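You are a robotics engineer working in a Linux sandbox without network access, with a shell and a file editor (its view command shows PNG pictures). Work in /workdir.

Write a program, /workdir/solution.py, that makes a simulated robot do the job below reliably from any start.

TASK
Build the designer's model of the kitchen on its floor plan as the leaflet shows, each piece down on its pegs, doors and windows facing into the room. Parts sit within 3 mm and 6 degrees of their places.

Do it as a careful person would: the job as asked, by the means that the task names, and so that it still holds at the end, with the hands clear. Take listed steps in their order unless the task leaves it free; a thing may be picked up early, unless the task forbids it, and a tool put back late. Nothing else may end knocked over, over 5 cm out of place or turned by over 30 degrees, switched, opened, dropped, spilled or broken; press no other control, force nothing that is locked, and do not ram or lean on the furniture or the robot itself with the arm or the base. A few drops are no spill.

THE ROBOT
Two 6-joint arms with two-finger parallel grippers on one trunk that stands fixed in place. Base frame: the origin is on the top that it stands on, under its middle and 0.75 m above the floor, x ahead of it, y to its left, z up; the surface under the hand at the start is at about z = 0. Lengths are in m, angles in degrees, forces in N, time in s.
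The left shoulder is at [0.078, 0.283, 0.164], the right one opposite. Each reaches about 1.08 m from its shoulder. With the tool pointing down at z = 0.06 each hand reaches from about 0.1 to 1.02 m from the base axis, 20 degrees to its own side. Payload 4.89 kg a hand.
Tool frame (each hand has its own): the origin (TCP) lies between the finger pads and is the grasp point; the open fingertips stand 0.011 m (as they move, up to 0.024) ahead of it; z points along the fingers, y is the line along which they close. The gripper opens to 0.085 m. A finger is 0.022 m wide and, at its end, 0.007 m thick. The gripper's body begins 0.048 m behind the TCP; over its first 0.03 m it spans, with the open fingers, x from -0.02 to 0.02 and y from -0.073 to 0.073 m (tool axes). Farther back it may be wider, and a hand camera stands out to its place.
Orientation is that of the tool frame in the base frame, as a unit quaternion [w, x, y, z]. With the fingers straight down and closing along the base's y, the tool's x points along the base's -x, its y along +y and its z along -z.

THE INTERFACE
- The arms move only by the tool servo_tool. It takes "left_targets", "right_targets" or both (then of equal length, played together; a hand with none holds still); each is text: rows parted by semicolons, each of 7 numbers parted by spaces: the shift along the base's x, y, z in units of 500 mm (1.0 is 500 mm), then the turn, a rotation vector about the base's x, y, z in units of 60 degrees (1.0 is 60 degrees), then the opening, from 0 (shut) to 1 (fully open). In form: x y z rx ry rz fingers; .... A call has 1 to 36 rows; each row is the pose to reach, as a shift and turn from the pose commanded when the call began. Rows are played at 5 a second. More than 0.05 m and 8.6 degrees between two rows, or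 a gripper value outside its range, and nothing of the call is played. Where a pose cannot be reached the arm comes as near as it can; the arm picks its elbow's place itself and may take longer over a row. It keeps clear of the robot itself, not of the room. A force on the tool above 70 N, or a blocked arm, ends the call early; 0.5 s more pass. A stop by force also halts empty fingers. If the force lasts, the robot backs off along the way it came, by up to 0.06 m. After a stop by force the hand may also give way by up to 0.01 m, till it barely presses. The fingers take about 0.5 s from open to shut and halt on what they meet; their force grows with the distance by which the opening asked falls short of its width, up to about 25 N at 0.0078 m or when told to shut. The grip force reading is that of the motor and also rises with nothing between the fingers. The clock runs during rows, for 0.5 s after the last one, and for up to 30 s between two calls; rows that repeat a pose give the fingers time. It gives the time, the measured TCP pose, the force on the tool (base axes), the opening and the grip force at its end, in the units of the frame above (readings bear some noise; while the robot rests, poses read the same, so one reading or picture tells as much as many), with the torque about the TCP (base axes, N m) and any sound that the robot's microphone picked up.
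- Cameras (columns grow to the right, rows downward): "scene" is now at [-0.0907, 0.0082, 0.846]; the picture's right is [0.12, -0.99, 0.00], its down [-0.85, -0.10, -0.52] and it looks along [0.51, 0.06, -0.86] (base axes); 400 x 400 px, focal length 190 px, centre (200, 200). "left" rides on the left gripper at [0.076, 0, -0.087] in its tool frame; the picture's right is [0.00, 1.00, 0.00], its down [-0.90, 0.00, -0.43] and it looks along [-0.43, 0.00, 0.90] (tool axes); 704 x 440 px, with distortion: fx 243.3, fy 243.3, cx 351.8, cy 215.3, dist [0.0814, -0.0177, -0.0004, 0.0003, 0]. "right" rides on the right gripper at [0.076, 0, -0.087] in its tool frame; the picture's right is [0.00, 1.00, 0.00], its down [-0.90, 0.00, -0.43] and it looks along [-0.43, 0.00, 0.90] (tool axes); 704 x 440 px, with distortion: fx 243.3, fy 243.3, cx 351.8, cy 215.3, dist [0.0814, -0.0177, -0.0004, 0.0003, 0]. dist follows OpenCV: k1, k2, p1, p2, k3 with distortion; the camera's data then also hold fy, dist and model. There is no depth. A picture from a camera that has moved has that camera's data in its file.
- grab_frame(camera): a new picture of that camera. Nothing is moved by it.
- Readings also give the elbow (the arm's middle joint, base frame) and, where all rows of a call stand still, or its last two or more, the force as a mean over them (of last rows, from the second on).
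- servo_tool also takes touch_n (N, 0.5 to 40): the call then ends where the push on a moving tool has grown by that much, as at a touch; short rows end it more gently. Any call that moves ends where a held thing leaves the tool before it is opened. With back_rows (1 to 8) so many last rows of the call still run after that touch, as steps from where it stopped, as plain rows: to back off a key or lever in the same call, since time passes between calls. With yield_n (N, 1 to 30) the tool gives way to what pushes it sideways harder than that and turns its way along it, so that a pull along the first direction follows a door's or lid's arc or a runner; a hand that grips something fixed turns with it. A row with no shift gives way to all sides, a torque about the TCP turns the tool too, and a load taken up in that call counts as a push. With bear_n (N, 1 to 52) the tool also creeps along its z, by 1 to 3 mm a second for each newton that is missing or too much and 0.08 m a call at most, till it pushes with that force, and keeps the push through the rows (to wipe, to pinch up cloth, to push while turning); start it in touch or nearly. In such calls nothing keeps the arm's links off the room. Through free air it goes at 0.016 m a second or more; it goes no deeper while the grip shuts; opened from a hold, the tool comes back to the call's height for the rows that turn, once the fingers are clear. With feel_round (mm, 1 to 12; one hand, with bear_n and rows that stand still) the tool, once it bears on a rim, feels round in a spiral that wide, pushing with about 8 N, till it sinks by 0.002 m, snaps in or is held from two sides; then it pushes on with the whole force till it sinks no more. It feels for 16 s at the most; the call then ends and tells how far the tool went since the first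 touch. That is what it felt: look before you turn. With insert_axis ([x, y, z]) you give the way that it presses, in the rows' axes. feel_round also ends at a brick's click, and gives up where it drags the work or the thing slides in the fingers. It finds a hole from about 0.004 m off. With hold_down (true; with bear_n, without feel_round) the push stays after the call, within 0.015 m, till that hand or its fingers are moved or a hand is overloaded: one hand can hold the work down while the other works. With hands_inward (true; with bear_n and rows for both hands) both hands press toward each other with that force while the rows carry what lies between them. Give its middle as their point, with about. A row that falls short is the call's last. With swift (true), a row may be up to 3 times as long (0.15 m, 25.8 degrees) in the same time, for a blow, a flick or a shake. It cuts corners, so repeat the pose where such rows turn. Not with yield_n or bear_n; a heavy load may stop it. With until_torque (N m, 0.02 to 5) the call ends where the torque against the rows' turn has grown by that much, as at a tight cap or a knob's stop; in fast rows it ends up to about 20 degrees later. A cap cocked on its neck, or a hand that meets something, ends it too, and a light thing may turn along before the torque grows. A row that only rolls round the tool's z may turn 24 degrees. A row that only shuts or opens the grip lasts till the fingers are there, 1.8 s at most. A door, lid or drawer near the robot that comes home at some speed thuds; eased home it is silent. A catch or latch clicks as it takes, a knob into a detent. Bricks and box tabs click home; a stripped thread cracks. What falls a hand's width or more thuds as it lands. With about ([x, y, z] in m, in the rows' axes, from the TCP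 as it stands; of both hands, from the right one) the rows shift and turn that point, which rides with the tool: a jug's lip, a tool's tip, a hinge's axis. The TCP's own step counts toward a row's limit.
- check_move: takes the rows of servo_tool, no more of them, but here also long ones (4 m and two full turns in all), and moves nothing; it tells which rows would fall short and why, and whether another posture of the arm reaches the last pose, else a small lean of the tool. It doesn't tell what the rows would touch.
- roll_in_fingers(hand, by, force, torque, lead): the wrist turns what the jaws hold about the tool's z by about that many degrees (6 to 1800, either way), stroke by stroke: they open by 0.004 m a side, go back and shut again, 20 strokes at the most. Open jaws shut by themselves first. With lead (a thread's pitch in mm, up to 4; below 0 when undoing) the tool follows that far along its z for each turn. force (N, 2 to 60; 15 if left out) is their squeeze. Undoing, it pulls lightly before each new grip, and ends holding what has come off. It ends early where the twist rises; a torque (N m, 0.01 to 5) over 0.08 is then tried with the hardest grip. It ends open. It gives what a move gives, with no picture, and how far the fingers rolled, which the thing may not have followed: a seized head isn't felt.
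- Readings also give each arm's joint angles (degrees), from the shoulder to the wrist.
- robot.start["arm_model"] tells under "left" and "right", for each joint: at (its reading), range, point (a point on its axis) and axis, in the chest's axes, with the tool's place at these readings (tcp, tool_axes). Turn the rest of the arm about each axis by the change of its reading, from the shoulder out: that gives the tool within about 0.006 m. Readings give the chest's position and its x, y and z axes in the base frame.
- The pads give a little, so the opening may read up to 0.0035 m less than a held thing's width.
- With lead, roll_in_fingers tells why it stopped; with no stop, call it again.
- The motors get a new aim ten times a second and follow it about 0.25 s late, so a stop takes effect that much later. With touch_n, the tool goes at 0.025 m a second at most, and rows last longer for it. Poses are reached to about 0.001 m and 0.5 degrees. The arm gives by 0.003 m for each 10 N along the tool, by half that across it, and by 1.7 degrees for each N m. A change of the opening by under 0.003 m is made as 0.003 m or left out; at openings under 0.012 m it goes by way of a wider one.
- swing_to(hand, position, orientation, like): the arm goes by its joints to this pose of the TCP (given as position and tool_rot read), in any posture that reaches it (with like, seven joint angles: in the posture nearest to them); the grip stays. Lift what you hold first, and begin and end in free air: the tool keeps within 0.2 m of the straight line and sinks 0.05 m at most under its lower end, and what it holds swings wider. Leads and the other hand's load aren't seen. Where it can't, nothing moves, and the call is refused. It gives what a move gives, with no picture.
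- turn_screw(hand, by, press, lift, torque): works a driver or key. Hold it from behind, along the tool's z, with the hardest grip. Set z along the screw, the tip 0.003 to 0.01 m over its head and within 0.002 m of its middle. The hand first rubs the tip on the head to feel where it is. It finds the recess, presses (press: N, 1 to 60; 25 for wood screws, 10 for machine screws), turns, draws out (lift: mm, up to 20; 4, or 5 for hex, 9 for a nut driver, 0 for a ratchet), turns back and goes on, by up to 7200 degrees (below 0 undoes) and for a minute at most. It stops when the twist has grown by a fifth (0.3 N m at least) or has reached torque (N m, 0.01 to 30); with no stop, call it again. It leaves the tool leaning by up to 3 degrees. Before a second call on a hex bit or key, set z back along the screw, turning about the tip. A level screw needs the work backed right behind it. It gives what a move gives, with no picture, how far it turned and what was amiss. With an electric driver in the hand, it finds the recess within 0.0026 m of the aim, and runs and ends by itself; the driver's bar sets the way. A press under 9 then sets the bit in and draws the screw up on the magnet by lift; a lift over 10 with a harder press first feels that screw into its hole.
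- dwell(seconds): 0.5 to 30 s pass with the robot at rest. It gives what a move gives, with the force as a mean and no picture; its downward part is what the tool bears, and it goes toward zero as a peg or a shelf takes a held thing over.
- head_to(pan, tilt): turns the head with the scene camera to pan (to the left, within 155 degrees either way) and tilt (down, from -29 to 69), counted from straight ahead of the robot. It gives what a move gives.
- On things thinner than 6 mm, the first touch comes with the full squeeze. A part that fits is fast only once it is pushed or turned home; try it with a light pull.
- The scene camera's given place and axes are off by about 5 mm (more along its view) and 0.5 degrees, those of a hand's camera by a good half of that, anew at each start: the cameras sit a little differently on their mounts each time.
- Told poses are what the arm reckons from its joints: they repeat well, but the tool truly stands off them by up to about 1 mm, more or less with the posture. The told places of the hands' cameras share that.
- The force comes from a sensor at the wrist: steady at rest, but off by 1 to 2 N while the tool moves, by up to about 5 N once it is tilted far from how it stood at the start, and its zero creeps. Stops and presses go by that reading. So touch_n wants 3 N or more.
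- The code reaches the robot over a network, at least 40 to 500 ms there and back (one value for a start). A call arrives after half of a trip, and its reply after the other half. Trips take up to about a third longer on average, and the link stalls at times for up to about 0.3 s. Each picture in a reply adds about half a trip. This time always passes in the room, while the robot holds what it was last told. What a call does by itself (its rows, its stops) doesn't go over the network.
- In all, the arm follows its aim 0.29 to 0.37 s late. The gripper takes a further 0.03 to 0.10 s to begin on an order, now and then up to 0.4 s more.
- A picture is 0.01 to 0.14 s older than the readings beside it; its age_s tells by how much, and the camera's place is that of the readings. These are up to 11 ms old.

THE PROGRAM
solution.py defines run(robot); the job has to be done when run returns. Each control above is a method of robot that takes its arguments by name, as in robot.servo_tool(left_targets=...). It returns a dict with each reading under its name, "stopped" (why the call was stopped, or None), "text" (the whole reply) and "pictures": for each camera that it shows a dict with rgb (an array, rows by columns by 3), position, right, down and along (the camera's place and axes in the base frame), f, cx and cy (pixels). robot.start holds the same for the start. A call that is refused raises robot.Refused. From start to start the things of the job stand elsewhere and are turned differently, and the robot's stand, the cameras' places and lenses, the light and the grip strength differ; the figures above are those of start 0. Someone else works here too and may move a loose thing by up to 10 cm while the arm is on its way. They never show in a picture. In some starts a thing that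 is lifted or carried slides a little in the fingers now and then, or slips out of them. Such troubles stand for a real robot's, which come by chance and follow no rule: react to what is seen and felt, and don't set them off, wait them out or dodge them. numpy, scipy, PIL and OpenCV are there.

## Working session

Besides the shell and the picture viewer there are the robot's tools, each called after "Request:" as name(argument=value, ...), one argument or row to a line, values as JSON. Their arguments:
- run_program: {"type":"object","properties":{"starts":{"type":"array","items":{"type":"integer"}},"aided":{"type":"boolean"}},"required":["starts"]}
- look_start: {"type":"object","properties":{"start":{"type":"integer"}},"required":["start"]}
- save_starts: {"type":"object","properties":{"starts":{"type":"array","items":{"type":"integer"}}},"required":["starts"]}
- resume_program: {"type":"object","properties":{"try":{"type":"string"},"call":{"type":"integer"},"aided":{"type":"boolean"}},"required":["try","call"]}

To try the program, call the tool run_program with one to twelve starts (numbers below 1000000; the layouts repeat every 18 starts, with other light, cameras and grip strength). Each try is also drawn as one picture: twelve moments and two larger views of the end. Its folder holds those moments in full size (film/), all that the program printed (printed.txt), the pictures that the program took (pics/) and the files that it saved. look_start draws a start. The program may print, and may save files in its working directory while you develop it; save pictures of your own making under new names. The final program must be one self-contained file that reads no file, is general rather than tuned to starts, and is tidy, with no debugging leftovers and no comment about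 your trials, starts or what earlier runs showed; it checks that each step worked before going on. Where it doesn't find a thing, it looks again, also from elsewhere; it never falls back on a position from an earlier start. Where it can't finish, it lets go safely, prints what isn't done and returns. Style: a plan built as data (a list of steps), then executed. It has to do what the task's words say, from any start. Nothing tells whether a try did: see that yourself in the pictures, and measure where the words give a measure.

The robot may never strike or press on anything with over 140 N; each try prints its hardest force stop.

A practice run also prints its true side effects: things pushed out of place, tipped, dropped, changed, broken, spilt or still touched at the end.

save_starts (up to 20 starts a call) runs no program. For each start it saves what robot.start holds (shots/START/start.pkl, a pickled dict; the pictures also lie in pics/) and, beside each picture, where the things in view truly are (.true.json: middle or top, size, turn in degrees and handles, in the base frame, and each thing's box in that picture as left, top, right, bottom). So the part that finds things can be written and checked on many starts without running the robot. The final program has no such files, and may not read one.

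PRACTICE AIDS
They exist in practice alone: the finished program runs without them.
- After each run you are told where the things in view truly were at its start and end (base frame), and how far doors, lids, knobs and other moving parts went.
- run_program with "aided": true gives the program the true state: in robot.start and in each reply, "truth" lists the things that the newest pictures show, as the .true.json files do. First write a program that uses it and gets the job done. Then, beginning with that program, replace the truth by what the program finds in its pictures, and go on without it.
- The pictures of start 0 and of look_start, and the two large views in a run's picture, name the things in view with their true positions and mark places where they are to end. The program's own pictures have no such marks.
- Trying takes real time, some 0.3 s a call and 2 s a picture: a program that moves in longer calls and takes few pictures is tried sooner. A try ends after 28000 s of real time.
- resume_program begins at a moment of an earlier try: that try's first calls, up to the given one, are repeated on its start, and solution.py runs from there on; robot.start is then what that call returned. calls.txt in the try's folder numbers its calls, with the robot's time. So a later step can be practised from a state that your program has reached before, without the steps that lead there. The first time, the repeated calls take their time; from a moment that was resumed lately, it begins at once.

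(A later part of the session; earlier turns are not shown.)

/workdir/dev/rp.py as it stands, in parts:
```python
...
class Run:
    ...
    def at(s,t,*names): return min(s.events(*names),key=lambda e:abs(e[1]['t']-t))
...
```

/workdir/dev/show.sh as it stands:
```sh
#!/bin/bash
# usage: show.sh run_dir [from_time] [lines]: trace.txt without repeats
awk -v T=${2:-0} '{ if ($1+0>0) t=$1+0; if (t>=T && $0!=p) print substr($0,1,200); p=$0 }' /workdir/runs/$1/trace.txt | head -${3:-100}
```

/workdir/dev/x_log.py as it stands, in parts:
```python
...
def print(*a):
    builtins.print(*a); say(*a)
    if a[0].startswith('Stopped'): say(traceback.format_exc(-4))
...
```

```bash
cd /workdir && for r in runs/027* runs/030* runs/033*; do awk -v R=$(basename $r) '/PICK/{if(n>1)print R,t,p,n; n=0;t=$1;p=$3" "$4" "$5} /push False/{n++} END{if(n>1)print R,t,p,n}' $r/trace.txt; done; dev/show.sh 033_start31 1170 26 | cut -c1-175;  dev/show.sh 033_start25 1020 22 | cut -c1-175
```

```text
027_start18 1612 patio door wall 6
027_start21 241 fridge left [0.54,0.49,0.05] 5
027_start22 781 knee wall right 3
030_start13 1148 island base left 2
030_start13 1420 sink counter left 2
030_start14 1447 sink counter left 3
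030_start16 1702 patio door wall 2
030_start24 972 sink unit left 3
030_start24 1137 balustrade right [0.6,-0.3,0.03] 3
030_start24 1302 sink counter left 2
033_start25 1023 island base left 5
033_start30 1034 island top right 2
033_start31 1178 island base left 6
033_start35 817 knee wall right 5
033_start35 1030 sink unit left 3
033_start35 1684 patio door wall 12
 1178 face island base True looks 1
 1178 PICK island base left [0.33,0.24,0.02] w48 o64 contact [0.0,0.0,28.0] lean 0 merit 0.98
 1194   over 0.96 true-est [0.4,0.2,0.5] 0
 1223   sight* 0.89 0.88 0.74/0.75/222 at [-0.4,1.1,36.4][0.3,0.1,-0.1] slid [0.2,0.5,0.5][0.2,0.1,0.1] sd0.3 true [1.5,0.5,0.3] 1
 1228   sight* 0.89 0.89 0.84/0.81/219 at [0.2,-0.7,16.5][0.3,0.5,-0.0] slid [0.3,0.0,0.8][-0.1,0.4,0.3] sd0.3 true [0.8,-0.1,0.6] 1
 1232   sight* 0.90 0.88 0.83/0.80/219 at [0.2,0.3,8.1][0.5,-0.1,-0.2] slid [0.2,0.1,1.0][0.3,0.2,0.0] sd0.3 true [0.9,-0.4,0.3] 1
 1239   push False [-1.0,-1.2,3.1] 0.9 [-1.4,-2.6,4.2] 1.7
 1241   sight* 0.90 0.88 0.85/0.82/220 at [-0.2,0.1,9.1][0.1,-0.2,0.2] slid [0.2,0.1,0.7][0.3,0.2,-0.1] sd0.3 true [1.0,0.2,0.1] 0
 1247   push False [-0.5,-0.8,1.1] 0.7 [-1.3,-0.4,3.7] 1.6
 1249   sight* 0.91 0.89 0.82/0.77/222 at [-0.1,0.1,8.9][-0.1,0.0,-0.1] slid [0.1,0.5,0.8][0.3,0.1,-0.1] sd0.3 true [1.2,0.4,0.0] 1
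 1257   push False [1.2,0.4,1.4] 0.2 [1.3,0.4,1.2] 0.8 [1.3,3.7,4.0] 1.8
 1258   sight* 0.91 0.88 0.82/0.77/219 at [0.8,0.2,9.5][-0.3,0.0,-0.0] slid [0.4,0.9,0.5][0.1,0.0,0.0] sd0.3 true [0.5,0.3,0.3] 1
 1265   push False [1.6,-1.6,1.6] 0.7 [0.7,-1.7,3.7] 1.3
 1266   sight* 0.92 0.88 0.82/0.79/221 at [-1.0,-0.1,9.3][0.2,0.1,0.0] slid [0.1,1.2,0.8][0.2,0.1,0.1] sd0.3 true [1.3,0.5,0.9] 1
 1273   push False [-1.3,-0.2,3.0] 0.8 [-1.4,-0.5,3.7] 1.6
 1275   sight* 0.91 0.88 0.76/0.71/218 SLID 0.84/0.81/219 at [-0.8,0.2,9.0][0.1,0.0,-0.3] slid [0.0,0.4,1.0][0.5,0.1,-0.2] sd0.4 true [1.1,-0.2,0.2] 1
 1282   push False [1.7,-0.1,1.8] 0.7 [1.5,-0.3,3.3] 1.2
 1296   sight* 0.90 0.97 0.91/0.90/215 at [0.2,-0.3,35.6][-0.8,-0.1,0.2] slid [0.4,0.3,0.6][-0.3,-0.0,0.1] sd0.3 true [1.2,-0.3,0.3] 1
 1300   sight* 0.86 0.97 0.89/0.89/218 at [0.8,-0.2,15.8][0.3,-0.1,-0.2] slid [-0.1,0.2,0.3][-0.3,-0.1,0.2] sd0.3 true [1.3,0.1,0.9] -0
 1304   sight* 0.91 0.97 0.90/0.88/220 at [-0.2,-0.2,7.8][-0.1,-0.1,-0.2] slid [0.2,0.3,-0.2][-0.1,-0.2,0.3] sd0.3 true [1.3,0.0,0.4] -0
 1315   push True [0.1,-0.1,-0.2] -0.0 [-0.2,-1.6,2.6] 0.3 [0.7,-1.8,-0.6] 0.2 [1.5,-0.2,-0.1] 0.4 [1.3,0.5,3.7] 1.6
 1315   sight* 0.91 0.98 0.86/0.84/152 at [0.1,-0.2,-0.7][0.2,0.0,-0.4] slid [0.2,0.4,-0.0][0.0,-0.1,0.1] sd0.3 true [1.4,0.6,1.0] -0
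 1320   stands island base True 1.00/1.00/110 [-0.2,0.7,0.5][0.3,0.3,-0.3] looks 0 true [1.2,0.9,0.5] -0
 1320 PICK sink unit left [0.46,0.23,0.02] w32 o48 contact [0.0,0.0,26.0] lean 0 merit 0.98
 1346   over 0.85 true-est [0.6,0.6,0.5] 0
 1376   sight* 0.87 0.87 0.86/0.84/200 at [0.0,0.6,36.0][0.4,0.3,0.2] slid [-0.2,-0.1,-0.7][0.3,0.1,-0.1] sd0.4 true [0.5,0.2,0.5] 0
 1023 face island base True looks 1
 1023 PICK island base left [0.63,0.45,0.02] w48 o64 contact [0.0,0.0,28.0] lean 0 merit 0.98
 1036   over 0.97 true-est [-1.3,-0.5,0.5] 1
 1060   sight* 0.94 0.87 0.96/0.97/226 at [-0.7,0.3,36.2][0.3,-0.2,0.0] slid [0.4,-0.0,0.3][0.1,-0.1,0.1] sd0.2 true [-0.4,-0.2,0.4] -0
 1065   sight* 0.88 0.89 0.89/0.86/227 at [0.3,-0.2,16.5][0.3,0.5,-0.1] slid [0.5,0.0,0.6][0.2,0.2,0.1] sd0.2 true [-0.6,-0.1,0.5] -0
 1069   sight* 0.95 0.89 0.88/0.84/224 at [-0.7,-0.4,8.7][0.3,0.1,-0.1] slid [0.4,-0.0,0.9][0.3,0.2,0.1] sd0.2 true [-0.5,-0.1,0.5] -0
 1075   push False [-1.9,-0.1,1.8] 1.1 [-1.2,0.0,3.6] 1.9
 1077   sight* 0.94 0.90 0.81/0.79/222 at [0.0,-0.3,9.3][-0.2,0.1,-0.1] slid [0.7,0.1,0.8][0.2,0.3,0.1] sd0.2 true [-0.9,0.5,-0.4] -0
 1082   push False [-1.6,-0.5,4.0] 0.8
 1083   sight* 0.94 0.90 0.84/0.82/226 at [-0.1,0.8,9.2][-0.1,-0.0,-0.1] slid [0.4,-0.1,0.7][0.3,0.2,0.1] sd0.2 true [-0.9,0.3,-0.1] -0
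 1088   push False [-3.8,0.9,6.3] 0.8
 1089   sight* 0.94 0.89 0.86/0.83/224 at [0.8,-0.6,9.3][0.2,0.3,0.6] slid [0.5,-0.1,0.8][0.3,0.4,0.0] sd0.2 true [-1.1,0.3,-0.2] 0
 1095   push False [-2.1,0.8,3.5] 1.2
 1096   sight* 0.93 0.90 0.83/0.81/224 at [-1.0,0.5,9.1][0.3,-0.3,-0.1] slid [0.4,0.3,1.0][0.3,0.3,0.1] sd0.2 true [-0.3,0.2,0.3] -0
 1102   push False [-1.4,0.8,5.9] 2.1
 1103   sight* 0.95 0.89 0.87/0.83/225 at [0.4,1.0,9.0][-0.1,0.1,-0.2] slid [0.5,-0.0,0.8][0.4,0.3,0.1] sd0.2 true [-0.2,-0.2,0.1] -0
 1113   push True [-0.4,-2.2,3.2] 0.8 [-0.3,-1.3,0.4] -0.2 [-0.1,-0.9,0.8] -0.3 [-1.9,1.2,6.2] 1.7
 1113   sight* 0.97 0.89 0.86/0.83/218 at [0.4,-0.5,0.3][0.4,-0.1,0.2] slid [0.5,0.0,0.9][0.3,-0.1,0.1] sd0.2 true [-0.2,0.8,0.6] 0
 1119   stands island base True 0.96/0.95/110 [-0.2,0.2,-0.1][0.3,0.4,0.3] looks 0 true [-0.5,0.5,0.5] 0
 1119 PICK sink unit left [0.47,0.31,0.02] w32 o48 contact [0.0,0.0,26.0] lean 0 merit 0.98
 1145   over 0.93 true-est [-0.0,-0.4,0.5] 1
 1175   sight* 0.92 0.92 0.66/0.70/200 SLID 0.91/0.93/220 at [0.4,-0.4,28.6][-0.2,0.2,0.0] slid [0.4,-0.4,-7.9][-0.0,0.2,0.1] sd0.2 true [-0.3,-0.1,-6.6] 1
```

```bash
cd /workdir && dev/show.sh 033_start35 1684 42 | cut -c1-165 | sed 's/ true None//'
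```

```text
 1684   stands arch True 1.00/1.00/90 [0.4,0.1,0.4][-0.1,-0.3,0.0] looks 0
 1684 PICK patio door wall right [0.36,-0.42,0.07] w12 o28 contact [0.0,0.0,110.0] lean 0 merit 0.97
 1711   over 0.97 true-est None
 1746   sight* 0.89 0.90 0.99/0.99/91 at [8.6,-9.0,175.2][-0.4,0.1,-0.1] slid [0.4,0.6,-0.7][-0.2,0.0,-0.1] sd0.9
 1757   sight* 0.87 0.89 1.00/1.00/244 at [8.2,-9.6,16.0][0.1,0.1,-0.3] slid [0.2,-0.3,-1.5][-0.1,0.3,-0.1] sd0.4
 1763   sight* 0.89 0.86 0.96/0.97/292 at [0.1,-0.0,7.1][0.2,0.3,0.2] slid [0.3,-0.7,-2.0][-0.1,0.3,-0.2] sd0.4
 1771   push False [-0.2,-0.4,0.4] 0.2 [-0.2,-0.2,1.1] 1.1 [-1.1,-1.3,5.7] 1.4
 1773   sight* 0.87 0.86 0.97/0.99/249 at [-0.2,0.0,8.7][0.0,0.1,-0.0] slid [0.1,-0.5,-2.2][0.0,0.3,-0.1] sd0.4
 1782   push False [0.5,0.3,0.8] -0.2 [0.4,0.0,1.1] 0.5 [-1.3,-0.5,4.0] 1.3
 1784   sight* 0.89 0.88 0.98/0.99/246 at [-0.5,0.2,8.8][-0.0,0.0,0.0] slid [0.1,-0.5,-2.2][-0.0,0.3,-0.2] sd0.4
 1792   push False [0.6,-0.1,0.8] 0.3 [-0.1,-0.1,1.3] 0.3 [-1.5,0.0,5.2] 1.1
 1794   sight* 0.90 0.88 0.99/1.00/249 at [1.1,-0.1,8.7][-0.1,0.1,0.0] slid [0.2,-0.6,-2.0][-0.2,0.3,-0.1] sd0.4
 1802   push False [0.4,-0.9,-0.1] 0.3 [0.4,-1.2,3.3] 0.8
 1803   sight* 0.91 0.89 1.00/1.00/244 at [-1.3,0.1,9.2][-0.0,-0.1,0.1] slid [0.1,-0.7,-1.2][-0.1,0.2,-0.2] sd0.4
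 1810   push False [-0.4,0.0,0.5] 0.4 [-1.7,-0.4,4.5] 1.1
 1812   sight* 0.91 0.89 0.98/0.96/238 at [1.1,1.2,9.0][-0.2,0.1,-0.1] slid [0.1,-0.1,-2.6][-0.4,0.5,-0.2] sd0.4
 1821   push False [0.4,-0.1,-0.1] -0.0 [0.4,-1.8,2.0] 0.7 [0.5,-1.3,4.4] 1.4
 1838   sight* 0.87 0.93 0.94/0.94/47 at [9.2,-7.7,176.8][1.2,-0.4,0.3] slid [0.3,-0.1,-2.1][0.5,0.0,-0.1] sd2.4
 1848   sight* 0.91 0.90 0.99/0.99/131 at [8.6,-11.1,17.4][-0.6,0.7,-0.5] slid [-0.1,-0.1,-2.2][-0.2,0.7,-0.1] sd1.5
 1854   sight* 0.91 0.91 0.96/0.96/134 at [0.3,1.0,7.7][-0.1,0.0,-0.0] slid [0.1,0.1,-2.0][-0.3,0.6,-0.1] sd0.9
 1861   push False [-0.2,0.0,0.8] 0.6 [-1.2,-0.2,4.2] 1.4
 1863   sight* 0.93 0.88 0.96/0.96/134 at [-0.5,-0.6,9.2][-0.0,-0.0,0.0] slid [-0.0,0.1,-2.0][-0.2,0.6,-0.1] sd1.5
 1870   push False [0.1,0.1,0.1] 0.7 [-1.1,0.4,4.1] 1.4
 1872   sight* 0.92 0.90 1.00/1.00/138 at [1.2,1.5,9.0][-0.1,0.1,0.1] slid [0.1,0.3,-2.3][-0.3,0.6,-0.2] sd0.6
 1879   push False [-0.1,0.7,1.0] 0.5 [-0.3,0.3,5.6] 1.4
 1881   sight* 0.91 0.89 0.99/0.99/131 at [-1.3,-1.3,8.8][-0.0,-0.1,0.2] slid [0.2,0.3,-0.9][-0.2,0.3,-0.1] sd1.5
 1888   push False [1.4,-0.6,1.5] 0.4 [2.2,-0.2,3.8] 1.1
 1890   sight* 0.90 0.90 0.99/0.99/138 at [1.1,-1.5,8.5][-0.1,-0.0,-0.3] slid [0.2,0.3,-1.8][-0.3,0.4,-0.2] sd1.1
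 1899   push False [0.4,0.9,0.6] 0.7 [0.7,-0.2,1.7] 0.7 [-0.7,0.1,4.2] 1.6
 1929   sight* 0.91 0.90 0.96/0.95/197 at [9.1,-9.4,176.8][0.1,-0.3,-0.1] slid [0.0,-0.5,-1.6][-0.4,0.2,-0.1] sd0.3
 1940   sight* 0.88 0.92 0.99/0.99/294 at [8.6,-8.8,16.0][0.2,-0.0,-0.2] slid [0.0,-1.3,-2.3][-0.1,0.3,-0.3] sd0.3
 1946   sight* 0.88 0.93 0.96/0.97/233 at [2.4,3.0,9.7][1.1,-0.7,-0.1] slid [-0.0,-0.2,-0.6][0.6,-0.6,-0.7] sd0.4
 1952   push False [-2.6,-0.1,5.7] 2.5
 1953   sight* 0.89 0.93 0.95/0.96/213 at [-1.0,-0.7,8.7][-0.7,0.6,0.2] slid [-0.2,0.5,-0.4][0.1,0.0,-0.3] sd0.7
 1965   push True [-0.3,0.8,2.0] 1.1 [0.8,1.1,0.2] 0.3 [0.7,0.6,0.8] 1.0 [1.8,0.7,4.9] 1.9
 1965   sight* 0.88 0.93 0.89/0.93/223 at [1.3,1.5,1.1][0.6,0.4,-0.0] slid [-0.0,0.2,-0.2][0.6,0.1,-0.4] sd0.4
 1971   stands patio door wall True 0.99/0.95/156 [0.0,0.3,-1.4][0.2,0.1,0.2] looks 0
 1971 PICK window wall right [0.36,-0.47,0.06] w12 o28 contact [0.0,0.0,95.0] lean 0 merit 0.97
 2002   over 0.97 true-est None
 2043   sight* 0.92 0.92 1.00/1.00/63 at [-9.2,-8.7,127.8][0.3,0.3,-0.2] slid [0.4,-0.9,-0.1][0.1,-0.0,-0.1] sd0.8
 2052   sight* 0.90 0.93 0.83/0.89/221 at [-9.1,-8.0,15.1][0.3,0.0,-0.3] slid [0.0,-0.9,-1.6][0.7,0.2,-0.2] sd0.3
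 2058   sight* 0.89 0.93 0.97/0.98/244 at [0.1,-0.5,7.9][-0.6,-0.1,0.2] slid [0.3,-0.2,-1.3][0.1,0.0,-0.2] sd0.2
```

```bash
cd /workdir/dev && export OMP_NUM_THREADS=1 OPENBLAS_NUM_THREADS=1; grep -n "PLATE_PEGS" m_*.py; cat m_detect.py m_floor.py
```

```text
m_site.py:8:PLATE_PEGS = Boxes.spanning((*PLATE_SPAN, PLATE_TOP, PLATE_TOP + PEG))
m_site.py:44:        return self.sights(but) + racks + PLATE_PEGS.at(self.floor) + HEAD_POST


# ----------------------------------------------------------------------------
# Finding the pieces
# ----------------------------------------------------------------------------

SURE_SHARE, LEAST_SHARE, FAINT_SHARE = 0.78, 0.68, 0.55
RACK_TOP, SLACK = 8 * MM, 0.5


@dataclass(eq=False)
class Piece:
    kind: Kind
    pose: np.ndarray
    share: float = 0.0       # how much of its outline the pictures bore out
    sure: bool = False       # whether it is known to be there
    level: bool = True       # whether it rests flat on the table or on its strip
    tumbled: bool = False    # whether it may have any side up
    faced: bool = False      # whether its pose is known to be the right one of those that look alike

    @property
    def solid(self):
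        return self.kind.solid.at(self.pose)

    @property
    def middle(self):
        return apply(self.pose, self.kind.middle)

    @property
    def up(self):
        """The axis of its own that points most nearly up."""
        axis = np.abs(self.pose[2, :3]).argmax()
        return np.sign(self.pose[2, axis]) * np.eye(3)[axis]

    @property
    def attitude(self):
        """Its axes if it rested flat, with that side up."""
        return turn(180 * X if self.up[2] < 0 else 90 * np.cross(self.up, Z))

    @property
    def rack(self):
        """The peg strip that it stands on, if any."""
        if not self.kind.racked or self.tumbled or self.pose[2, 3] < RACK_TOP / 2:
            return Boxes()
        x, y = (127, 26) if self.kind.size[0] > self.kind.size[1] else (26, 127)
        return Boxes.spanning((-x, x, -y, y, -RACK_TOP / MM, PEG)).at(self.pose)

    def overlaps(self, solid):
        return self.kind.blocks.at(self.pose).gap(solid) < -2.5 * MM

    def fits_among(self, pieces):
        return not any(self.overlaps(other.solid) or self.overlaps(other.rack.widened(-8 * MM)) for other in pieces)


def solid_of(pieces):
    return sum((piece.solid for piece in pieces), Boxes())


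def spot_tops(views, grid, height, width, depth, count):
    """Likely poses of a level rectangle of a size in mm at a height."""
    edges, found = edge_field(views, height, grid), []
    for yaw in np.arange(0, 180, 2 if max(width, depth) > 100 else 4):
        laid = Turned(edges, grid, yaw)
        sides = laid.sides(-width / 2, width / 2, -depth / 2, depth / 2)
        scores = sum(sides) / 8 + functools.reduce(np.minimum, sides) / 2
        rows, columns = np.nonzero((scores > 0.08) & (scores == cv2.dilate(scores, np.ones((5, 5)))))
        for k in np.argsort(-scores[rows, columns])[:count]:
            found.append((scores[rows[k], columns[k]], laid.place(rows[k], columns[k])))
    kept = []
    for _, place in sorted(found, key=lambda item: -item[0]):
        if len(kept) < count and all(np.linalg.norm(place[:2, 3] - other[:2, 3]) > 8 * MM for other in kept):
            kept.append(place)
    return kept


def guesses(kind, views, grid, level, attitude=np.eye(3), count=30):
    """Where a piece of a kind may be, resting in an attitude on a level."""
    width, depth, height = np.abs(attitude @ kind.size)
    resting = pose((level + height * MM / 2) * Z, attitude) @ pose(-kind.middle)
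    return [place @ resting for place in spot_tops(views, grid, level + height * MM, width, depth, count)]


def with_variants(pieces):
    """The pieces and, of those that aren't plain blocks, the lookalikes."""
    return [replace(piece, pose=frame) for piece in pieces
            for frame in (lookalikes(piece) if piece.kind.parts else [piece.pose])]


def span_round(point, reach):
    return np.repeat(point[:2], 2) + [-reach, reach, -reach, reach]


def nearest_views(views, point, count):
    showing = [view for view in views if view.shows(view.project(point[None]))[0]]
    return sorted(showing, key=lambda view: np.linalg.norm(view.eye - point))[:count]


def is_speckled(piece, views, others):
    face, spreads = Face(piece.kind, Z * np.sign(piece.pose[2, 2] + 0.5)), []
    for view in nearest_views(views, piece.middle, 3):
        colours, shown, _ = face.picture(piece.pose, view, others)
        if shown.mean() > 0.3:
            spreads.append(np.median(np.abs(band_passed(colours.mean(2), shown))[shown]))
    return bool(spreads) and np.median(spreads) > 0.018


def settle(piece):
    """Lay a piece flat on the table if it seems to be very nearly so."""
    up, height = piece.pose[:3, :3] @ piece.up, abs(piece.up @ piece.kind.half)
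    if up[2] > np.cos(np.radians(3)) and abs(piece.middle[2] - height) < 2.5 * MM:
        axes = turn(np.degrees(np.cross(up, Z))) @ piece.pose[:3, :3]
        piece.pose, piece.level = pose((*piece.middle[:2], height), axes) @ pose(-piece.kind.middle), True


def fit_loose(piece, views, others):
    """Move a piece to where the views show it, and rate the fit."""
    kind, upright = piece.kind, np.abs(piece.up)
    free = np.r_[1 - upright, upright] + 1e-3 if piece.level else 1
    fit = fit_pose(kind.outline, nearest_views(views, piece.middle, 7), piece.pose,
                   np.repeat([3 * MM, 4], 3) * free, (5, 3, 2, 1.5)[piece.level:], others, kind.middle, SLACK)
    piece.pose, piece.share = fit.pose, fit.merit
    if kind.speckled is not None and not piece.sure and is_speckled(piece, views, others) != kind.speckled:
        piece.share /= 2
    if not piece.level:
        settle(piece)


def choose_pieces(candidates, wanted, views, known, may_be):
    """The candidates that fit best and don't overlap, one for each wanted kind; and the rest, the best first."""
    chosen = []
    for _ in range(3):
        for piece in candidates:
            fit_loose(piece, views, known + solid_of(other for other in chosen if not piece.overlaps(other.solid)))
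        candidates = [piece for piece in candidates if piece.share > 0.4 and may_be(piece)]
        candidates.sort(key=lambda piece: -piece.share)
        chosen, open_kinds = [], list(wanted)
        for piece in candidates:
            if piece.share > LEAST_SHARE and piece.kind in open_kinds and piece.fits_among(chosen):
                chosen.append(piece)
                open_kinds.remove(piece.kind)
    return chosen, [piece for piece in candidates if piece not in chosen]


def has_moved(piece, view, others):
    """Whether a view shows that a piece isn't in its place, or shows it clearly better somewhere near."""
    def glance(frame, radii):
        return fit_pose(piece.kind.outline, [view], frame, (2 * MM, 2 * MM, MM, 0.2, 0.2, 2), radii, others,
                        piece.kind.middle)

    here = glance(piece.pose, (3, 2, 1.5))
    if here.count < 20 or here.even_share > SURE_SHARE:
        return False
    places = guesses(piece.kind, [view], grid_over(*span_round(piece.middle, 0.18)), piece.pose[2, 3], count=12)
    places = [place for place in places if piece.up[2] > 0 and not Piece(piece.kind, place).overlaps(others)]
    rivals = [glance(place, (4, 2.5, 1.5)) for place in places[:6]]
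    return here.even_share < 0.4 or any(rival.merit > here.even_share + 0.1 for rival in rivals
                                        if np.linalg.norm(rival.pose[:2, 3] - here.pose[:2, 3]) > 4 * MM)


# ----------------------------------------------------------------------------
# The floor plan and the leaflet
# ----------------------------------------------------------------------------

def rectangle(x0, x1, y0, y1, z):
    """The edges of a level rectangle, given in mm, counter-clockwise."""
    corners = np.array([(x0, y0, z), (x1, y0, z), (x1, y1, z), (x0, y1, z)]) * MM
    return list(zip(corners, np.roll(corners, -1, axis=0)))


def plate_outline(footprints):
    """The floor plan's sheet, whose drawing is shrunk with it to lie just inside the plate's edges."""
    shrink = 1 - SHEET_INSET / np.abs(PLATE_SPAN)
    inked = [edge for span in footprints for edge in rectangle(*span * shrink, PLATE_TOP)]
    return Outline.of(rectangle(*PLATE_SPAN * shrink, PLATE_TOP), 4 * MM, RIM) + Outline.of(inked, 4 * MM, INK)


FOOTPRINTS = [step.footprint for step in PLAN if step.at[2] == PLATE_TOP]
LARGE_FOOTPRINTS = [(x0, x1, y0, y1) for x0, x1, y0, y1 in FOOTPRINTS if min(x1 - x0, y1 - y0) > 18 and max(x1 - x0, y1 - y0) > 40]
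PLATE_ROUGH, PLATE_FINE = plate_outline(LARGE_FOOTPRINTS), plate_outline(FOOTPRINTS)
LEAFLET_LEAN = pose((0, 0, 6.5 * MM), turn(60 * X))
LEAFLET_OUTLINE = Outline.of(rectangle(-210, 210, 0, 269, 0), 8 * MM, RIM)
LEAFLET_SOLID = (Boxes.spanning((-211, 211, -2, 271, -8, 1)).at(LEAFLET_LEAN)
                 + Boxes.spanning((-211, 211, -2, 180, 0, 8), (-211, 211, 60, 180, 0, 100), (-211, 211, 110, 180, 100, 240)))


def spot_plate(views, yaws, rises):
    """The plate's rough pose, at one of some yaws and heights: where its rim and its large footprints show best."""
    grid, best = grid_over(-0.05, 0.75, -0.42, 0.42), (-np.inf, None)
    for rise in rises:
        edges = edge_field(views, PLATE_TOP * MM + rise, grid)
        for yaw in yaws:
            laid = Turned(edges, grid, yaw)
            scores = sum(sum(laid.sides(*span)) for span in [PLATE_SPAN, *LARGE_FOOTPRINTS])
            if scores.max() > best[0]:
                best = scores.max(), shifted(laid.place(*np.unravel_index(scores.argmax(), scores.shape)), rise * Z)
    return best[1]


Calibration = collections.namedtuple("Calibration", "share floor mount")


def calibrate(views, floor, mount, first_radii):
    """The plate's pose and one camera's error on its mount, from views at several yaws and first guesses."""
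    doubts = [10 * MM, 10 * MM, 3] + [4 * MM] * 3 + [0.5] * 3
    for outline, radii in (PLATE_ROUGH, first_radii), (PLATE_FINE, (2, 1.5, 1.5)):
        def as_seen(values, view):
            return view.camera @ inv(nudged(view.told, mount + values[3:])) @ slid(floor, values)

        values, _, matches = fit_outline(outline, views, as_seen, doubts, radii)
        floor, mount = slid(floor, values), mount + values[3:]
    return Calibration(share_hit(matches), floor, mount)


def find_plate(views):
    """Calibrate from scratch; where each view by itself shows the plate gives a first guess at the camera's error."""
    rough = spot_plate(views, range(0, 360, 2), [0])
    seen = [spot_plate([view], yaw_of(rough) + np.arange(-3, 4), np.arange(-16, 17, 4) * MM) for view in views]
    slopes = np.vstack([np.column_stack([X, Y, -view.told[:3, :3]]) for view in views])
    x, y, *shift = np.linalg.lstsq(slopes, np.concatenate([frame[:3, 3] for frame in seen]), rcond=None)[0]
    starts = (rough, np.zeros(6)), (pose((x, y, 0), seen[0][:3, :3]), np.r_[shift, 0, 0, 0])
    return max((calibrate(views, *start, (10, 8, 5, 3)) for start in starts), key=lambda found: found.share)


def find_leaflet(views, floor):
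    """The pose of the leaflet's lower edge, looked for behind the plate."""
    best = -1, None
    for x, y in itertools.product((-0.04, -0.013, 0.013, 0.04), (0.15, 0.175, 0.2)):
        guess = floor @ pose((x, y, 0))
        values, _, matches = fit_outline(LEAFLET_OUTLINE, views, lambda v, _: slid(guess, v) @ LEAFLET_LEAN,
                                         [0.03, 0.03, 6], (20, 12, 8, 5, 3))
        best = max(best, (share_hit(matches), slid(guess, values)), key=lambda found: found[0])
    return best[1]
```

```bash
cd /workdir; for r in runs/01[5-9]* runs/02* runs/03*; do f=$r/trace.txt; [ -f $f ] || f=$r/printed.txt; [ -f $f ] && awk -v R=$(basename $r) '/PICK/{n++; p=$3; s=0} /has left the fingers/{o=o" "n":"p} /sight/&&!s{for(i=1;i<=NF;i++) if($i=="slid"){split($(i+1),a,/[][,]+/); if(sqrt(a[2]^2+a[3]^2+a[4]^2)>3.5||sqrt(a[5]^2+a[6]^2)>3){s=1; q=q" "n":"p"("int(a[2])","int(a[3])","int(a[4])";"int(sqrt(a[5]^2+a[6]^2))")"}}} END{if(n>5)print R,n,"OUT",o,"| SLID",q}' $f; done | cut -c1-260
```

```text
017_start0 14 OUT  12:balustrade 13:balustrade | SLID  11:sink(0,-1,6;0)
017_start1 19 OUT  | SLID  7:crown(1,0,3;2) 14:pedal(0,-2,-1;6) 17:hutch(3,0,-1;0) 18:patio(0,0,0;3) 19:window(0,-1,0;9)
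017_start11 23 OUT  | SLID 
017_start12 8 OUT  | SLID  8:crown(4,0,1;1)
017_start2 108 OUT  | SLID 
018_start0 19 OUT  | SLID  8:pantry(0,0,-3;0) 9:crown(0,0,-5;2) 12:sink(0,0,-4;0) 16:pedal(0,0,6;0)
018_start1 26 OUT  | SLID  26:hutch(1,0,-1;8)
018_start12 23 OUT  20:hutch | SLID  10:knee(0,0,-5;0) 22:patio(0,1,-8;2)
018_start3 21 OUT  | SLID 
018_start6 21 OUT  | SLID  20:patio(0,-1,-3;0)
019_start8 27 OUT  4:fridge 11:island 19:microwave | SLID  24:hutch(-1,0,-1;5)
020_start10 16 OUT  | SLID 
020_start11 25 OUT  15:sink | SLID  21:hutch(0,0,-1;3) 25:patio(0,-1,-6;0)
020_start2 29 OUT  | SLID 
020_start22 19 OUT  | SLID  8:crown(0,0,-5;1)
020_start5 22 OUT  | SLID  13:sink(0,-1,-5;0) 16:sink(0,-1,-6;0) 20:arch(0,0,-3;0)
020_start9 21 OUT  | SLID 
027_start18 22 OUT  9:crown | SLID  6:china(0,0,-4;0) 10:crown(0,0,-3;0) 21:patio(0,3,-1;0) 22:window(0,0,-4;0)
027_start19 21 OUT  | SLID 
027_start21 23 OUT  | SLID 
027_start22 20 OUT  13:balustrade 15:island | SLID  11:island(0,1,-3;0) 20:microwave(-3,0,-5;2)
030_start10 22 OUT  | SLID 
030_start13 22 OUT  3:fridge | SLID  5:fridge(0,0,-6;0) 7:fridge(0,0,-5;0) 9:china(0,0,-6;0) 12:crown(0,0,-4;0) 13:knee(0,0,-6;0) 22:hutch(1,0,-1;10)
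030_start14 20 OUT  | SLID  20:hutch(0,0,0;4)
030_start15 21 OUT  | SLID 
030_start16 21 OUT  | SLID 
030_start24 22 OUT  | SLID 
033_start25 22 OUT  8:pantry | SLID  7:china(0,0,-5;0) 9:pantry(0,0,-7;0) 13:sink(0,0,-7;0)
033_start29 16 OUT  11:island 16:island | SLID  12:island(0,0,-5;0) 13:sink(0,0,-7;0)
033_start30 29 OUT  | SLID 
033_start31 26 OUT  2:fridge 8:pantry 10:crown 13:island 19:sink | SLID  7:china(0,0,-6;0) 25:patio(0,-1,-3;0)
033_start35 21 OUT  | SLID 
033_start40 25 OUT  2:fridge | SLID  13:island(0,0,-7;0) 19:sink(0,0,-5;0) 24:patio(0,0,-9;0) 25:window(0,-1,-10;0)
```

```bash
cd /workdir; export OMP_NUM_THREADS=1 OPENBLAS_NUM_THREADS=1; awk '/PICK hutch/{on=1} on' runs/018_start12/printed.txt | head -12 | cut -c1-200; grep -E " 2[45][0-9]\.[0-9]" runs/033_start31/calls.txt | tr '\n' ';'; python - <<'E'
import sys; sys.path.insert(0,'dev')
from rp import *
R=Run('033_start31'); e=R.at(254,'lifted'); d=e[1]; print(d['t']); print(d['arms']['left']['aim'][:3,3], [(p['kind'],p['pose'][:2,3].round(2).tolist()) for p in d['loose'] if p['pose'][1,3]>0])
E
```

```text
 1438 PICK hutch wall left [0.34,0.5,0.08] w12 o28 contact [55.0,0.0,136.0] lean 0 merit -1.05
 1474   over 0.74 true-est [-0.5,-0.7,0.0] -0
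 1479 STOPPED stopped in row 6 (left hand): the held thing left the tool; the commanded pose is now the measured one
At the hutch wall: the hutch wall has left the fingers.
 1491 detect [0.12,0.56,0.28,0.72] missing [] [('patio', 91, '[0.377,-0.384,0.07]', '[0.0,0.0,1.0]'), ('hutch', 89, '[0.339,0.5,0.077]', '[0.0,0.0,1.0]'), ('hutch', 89, '[0.339,0.5,0.077]', '[0.0,0.0,
 1491 PICK hutch wall left [0.34,0.5,0.08] w12 o28 contact [55.0,0.0,136.0] lean 0 merit -1.05
 1526   over 0.84 true-est [0.2,0.3,1.3] -0
 1550   sight* 0.84 0.87 0.97/0.93/223 at [8.6,9.5,16.9][-0.2,-0.4,-0.1] slid [0.9,0.0,0.5][-0.1,0.3,-0.0] sd0.6 true [0.1,0.1,1.0] -0
 1554   sight* 0.89 0.85 0.87/0.86/219 at [1.0,-0.8,7.9][-0.3,-0.1,-0.1] slid [0.2,0.2,0.8][0.0,0.2,-0.1] sd0.7 true [-0.4,0.4,1.1] -0
 1563   push True [0.4,-0.1,1.0] 0.3 [0.6,-0.1,0.2] 0.0 [0.2,-0.5,0.1] 0.3 [0.7,0.1,2.9] 1.1
 1563   sight* 0.87 0.91 0.93/0.89/215 at [0.0,0.6,-0.4][0.1,0.1,0.2] slid [0.4,0.3,0.9][-0.1,0.2,0.1] sd0.9 true [-0.2,0.5,1.0] 0
 1567   stands hutch wall True 1.00/1.00/114 [-0.8,-0.0,-1.3][-0.0,0.2,-0.0] looks 0 true [-0.1,0.9,-0.0] -180
85 241.7 s servo_tool;86 241.9 s grab_frame;87 244.1 s servo_tool;88 244.2 s grab_frame;89 245.9 s servo_tool;90 246.0 s check_move;91 249.8 s servo_tool;92 251.9 s servo_tool;93 254.2 s servo_tool;94 255.5 s servo_tool;95 257.6 s servo_tool;96 259.9 s servo_tool;254.2
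[0.57253521 0.32947278 0.10110685] [('arch', [0.36, 0.36]), ('island top', [0.17, 0.24]), ('hutch wall', [0.37, 0.41]), ('fridge cupboard', [0.56, 0.24]), ('island base', [0.33, 0.24]), ('sink counter', [0.4, 0.22]), ('sink unit', [0.46, 0.23])]
```

```bash
cd /workdir; ls; ls dev | head -150; wc -l dev/m_*.py; cat dev/build.sh
```

```text
alltruth.txt
dev
o.png
pics
runs
shots
solution.py
start0
P0.pkl
brief.sh
build.sh
cal.pkl
cand0.pkl
cand1.pkl
cand10.pkl
cand11.pkl
cand12.pkl
cand13.pkl
cand14.pkl
cand15.pkl
cand16.pkl
cand17.pkl
cand2.pkl
cand3.pkl
cand4.pkl
cand5.pkl
cand6.pkl
cand7.pkl
cand8.pkl
cand9.pkl
contacts.pkl
det0.pkl
det1.pkl
det10.pkl
det11.pkl
det12.pkl
det13.pkl
det14.pkl
det15.pkl
det16.pkl
det17.pkl
det2.pkl
det3.pkl
det4.pkl
det5.pkl
det6.pkl
det7.pkl
det8.pkl
det9.pkl
dry.py
dryall.sh
dv.py
e1.py
e2.py
e3.py
e4.py
e5.py
e6.py
e7.py
ed.py
ex1.py
ex2.py
ex3.py
found0.pkl
found1.pkl
found10.pkl
found11.pkl
found12.pkl
found13.pkl
found14.pkl
found15.pkl
found16.pkl
found17.pkl
found2.pkl
found3.pkl
found4.pkl
found5.pkl
found6.pkl
found7.pkl
found8.pkl
found9.pkl
m_arm.py
m_base.py
m_body.py
m_detect.py
m_face.py
m_find.py
m_floor.py
m_grip.py
m_hand.py
m_kit.py
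m_move.py
m_plan.py
m_site.py
m_solid.py
m_view.py
m_work.py
mkres.py
mlib.py
mounts.pkl
old
prof.py
rp.py
selfgap.pkl
show.sh
t1.py
t10.py
t11.py
t12.py
t13.py
t14.py
t15.py
t16.py
t17.py
t18.py
t2.py
t20.py
t21.py
t22.py
t23.py
t24.py
t25.py
t26.py
t27.py
t28.py
t29.py
t3.py
t30.py
t31.py
t32.py
t33.py
t34.py
t35.py
t36.py
t37.py
t38.py
t39.py
t4.py
t40.py
t41.py
t42.py
t43.py
t44.py
t45.py
t46.py
t47.py
t48.py
t49.py
t5.py
t50.py
t51.py
t52.py
t53.py
t54.py
t55.py
t56.py
t57.py
t58.py
   134 dev/m_arm.py
    71 dev/m_base.py
   115 dev/m_body.py
   157 dev/m_detect.py
   101 dev/m_face.py
   153 dev/m_find.py
    75 dev/m_floor.py
   156 dev/m_grip.py
   264 dev/m_hand.py
   148 dev/m_kit.py
    74 dev/m_move.py
   166 dev/m_plan.py
   223 dev/m_site.py
    94 dev/m_solid.py
   335 dev/m_view.py
   170 dev/m_work.py
  2436 total
#!/bin/bash
# usage: build.sh [extra files]; concatenates the modules into solution.py
cd /workdir/dev
cat $(for m in base solid body view kit floor face detect arm plan grip site move find hand work; do [ -f m_$m.py ] && echo m_$m.py; done) "$@" > ../solution.py
python -c "import ast;ast.parse(open('/workdir/solution.py').read())"
```

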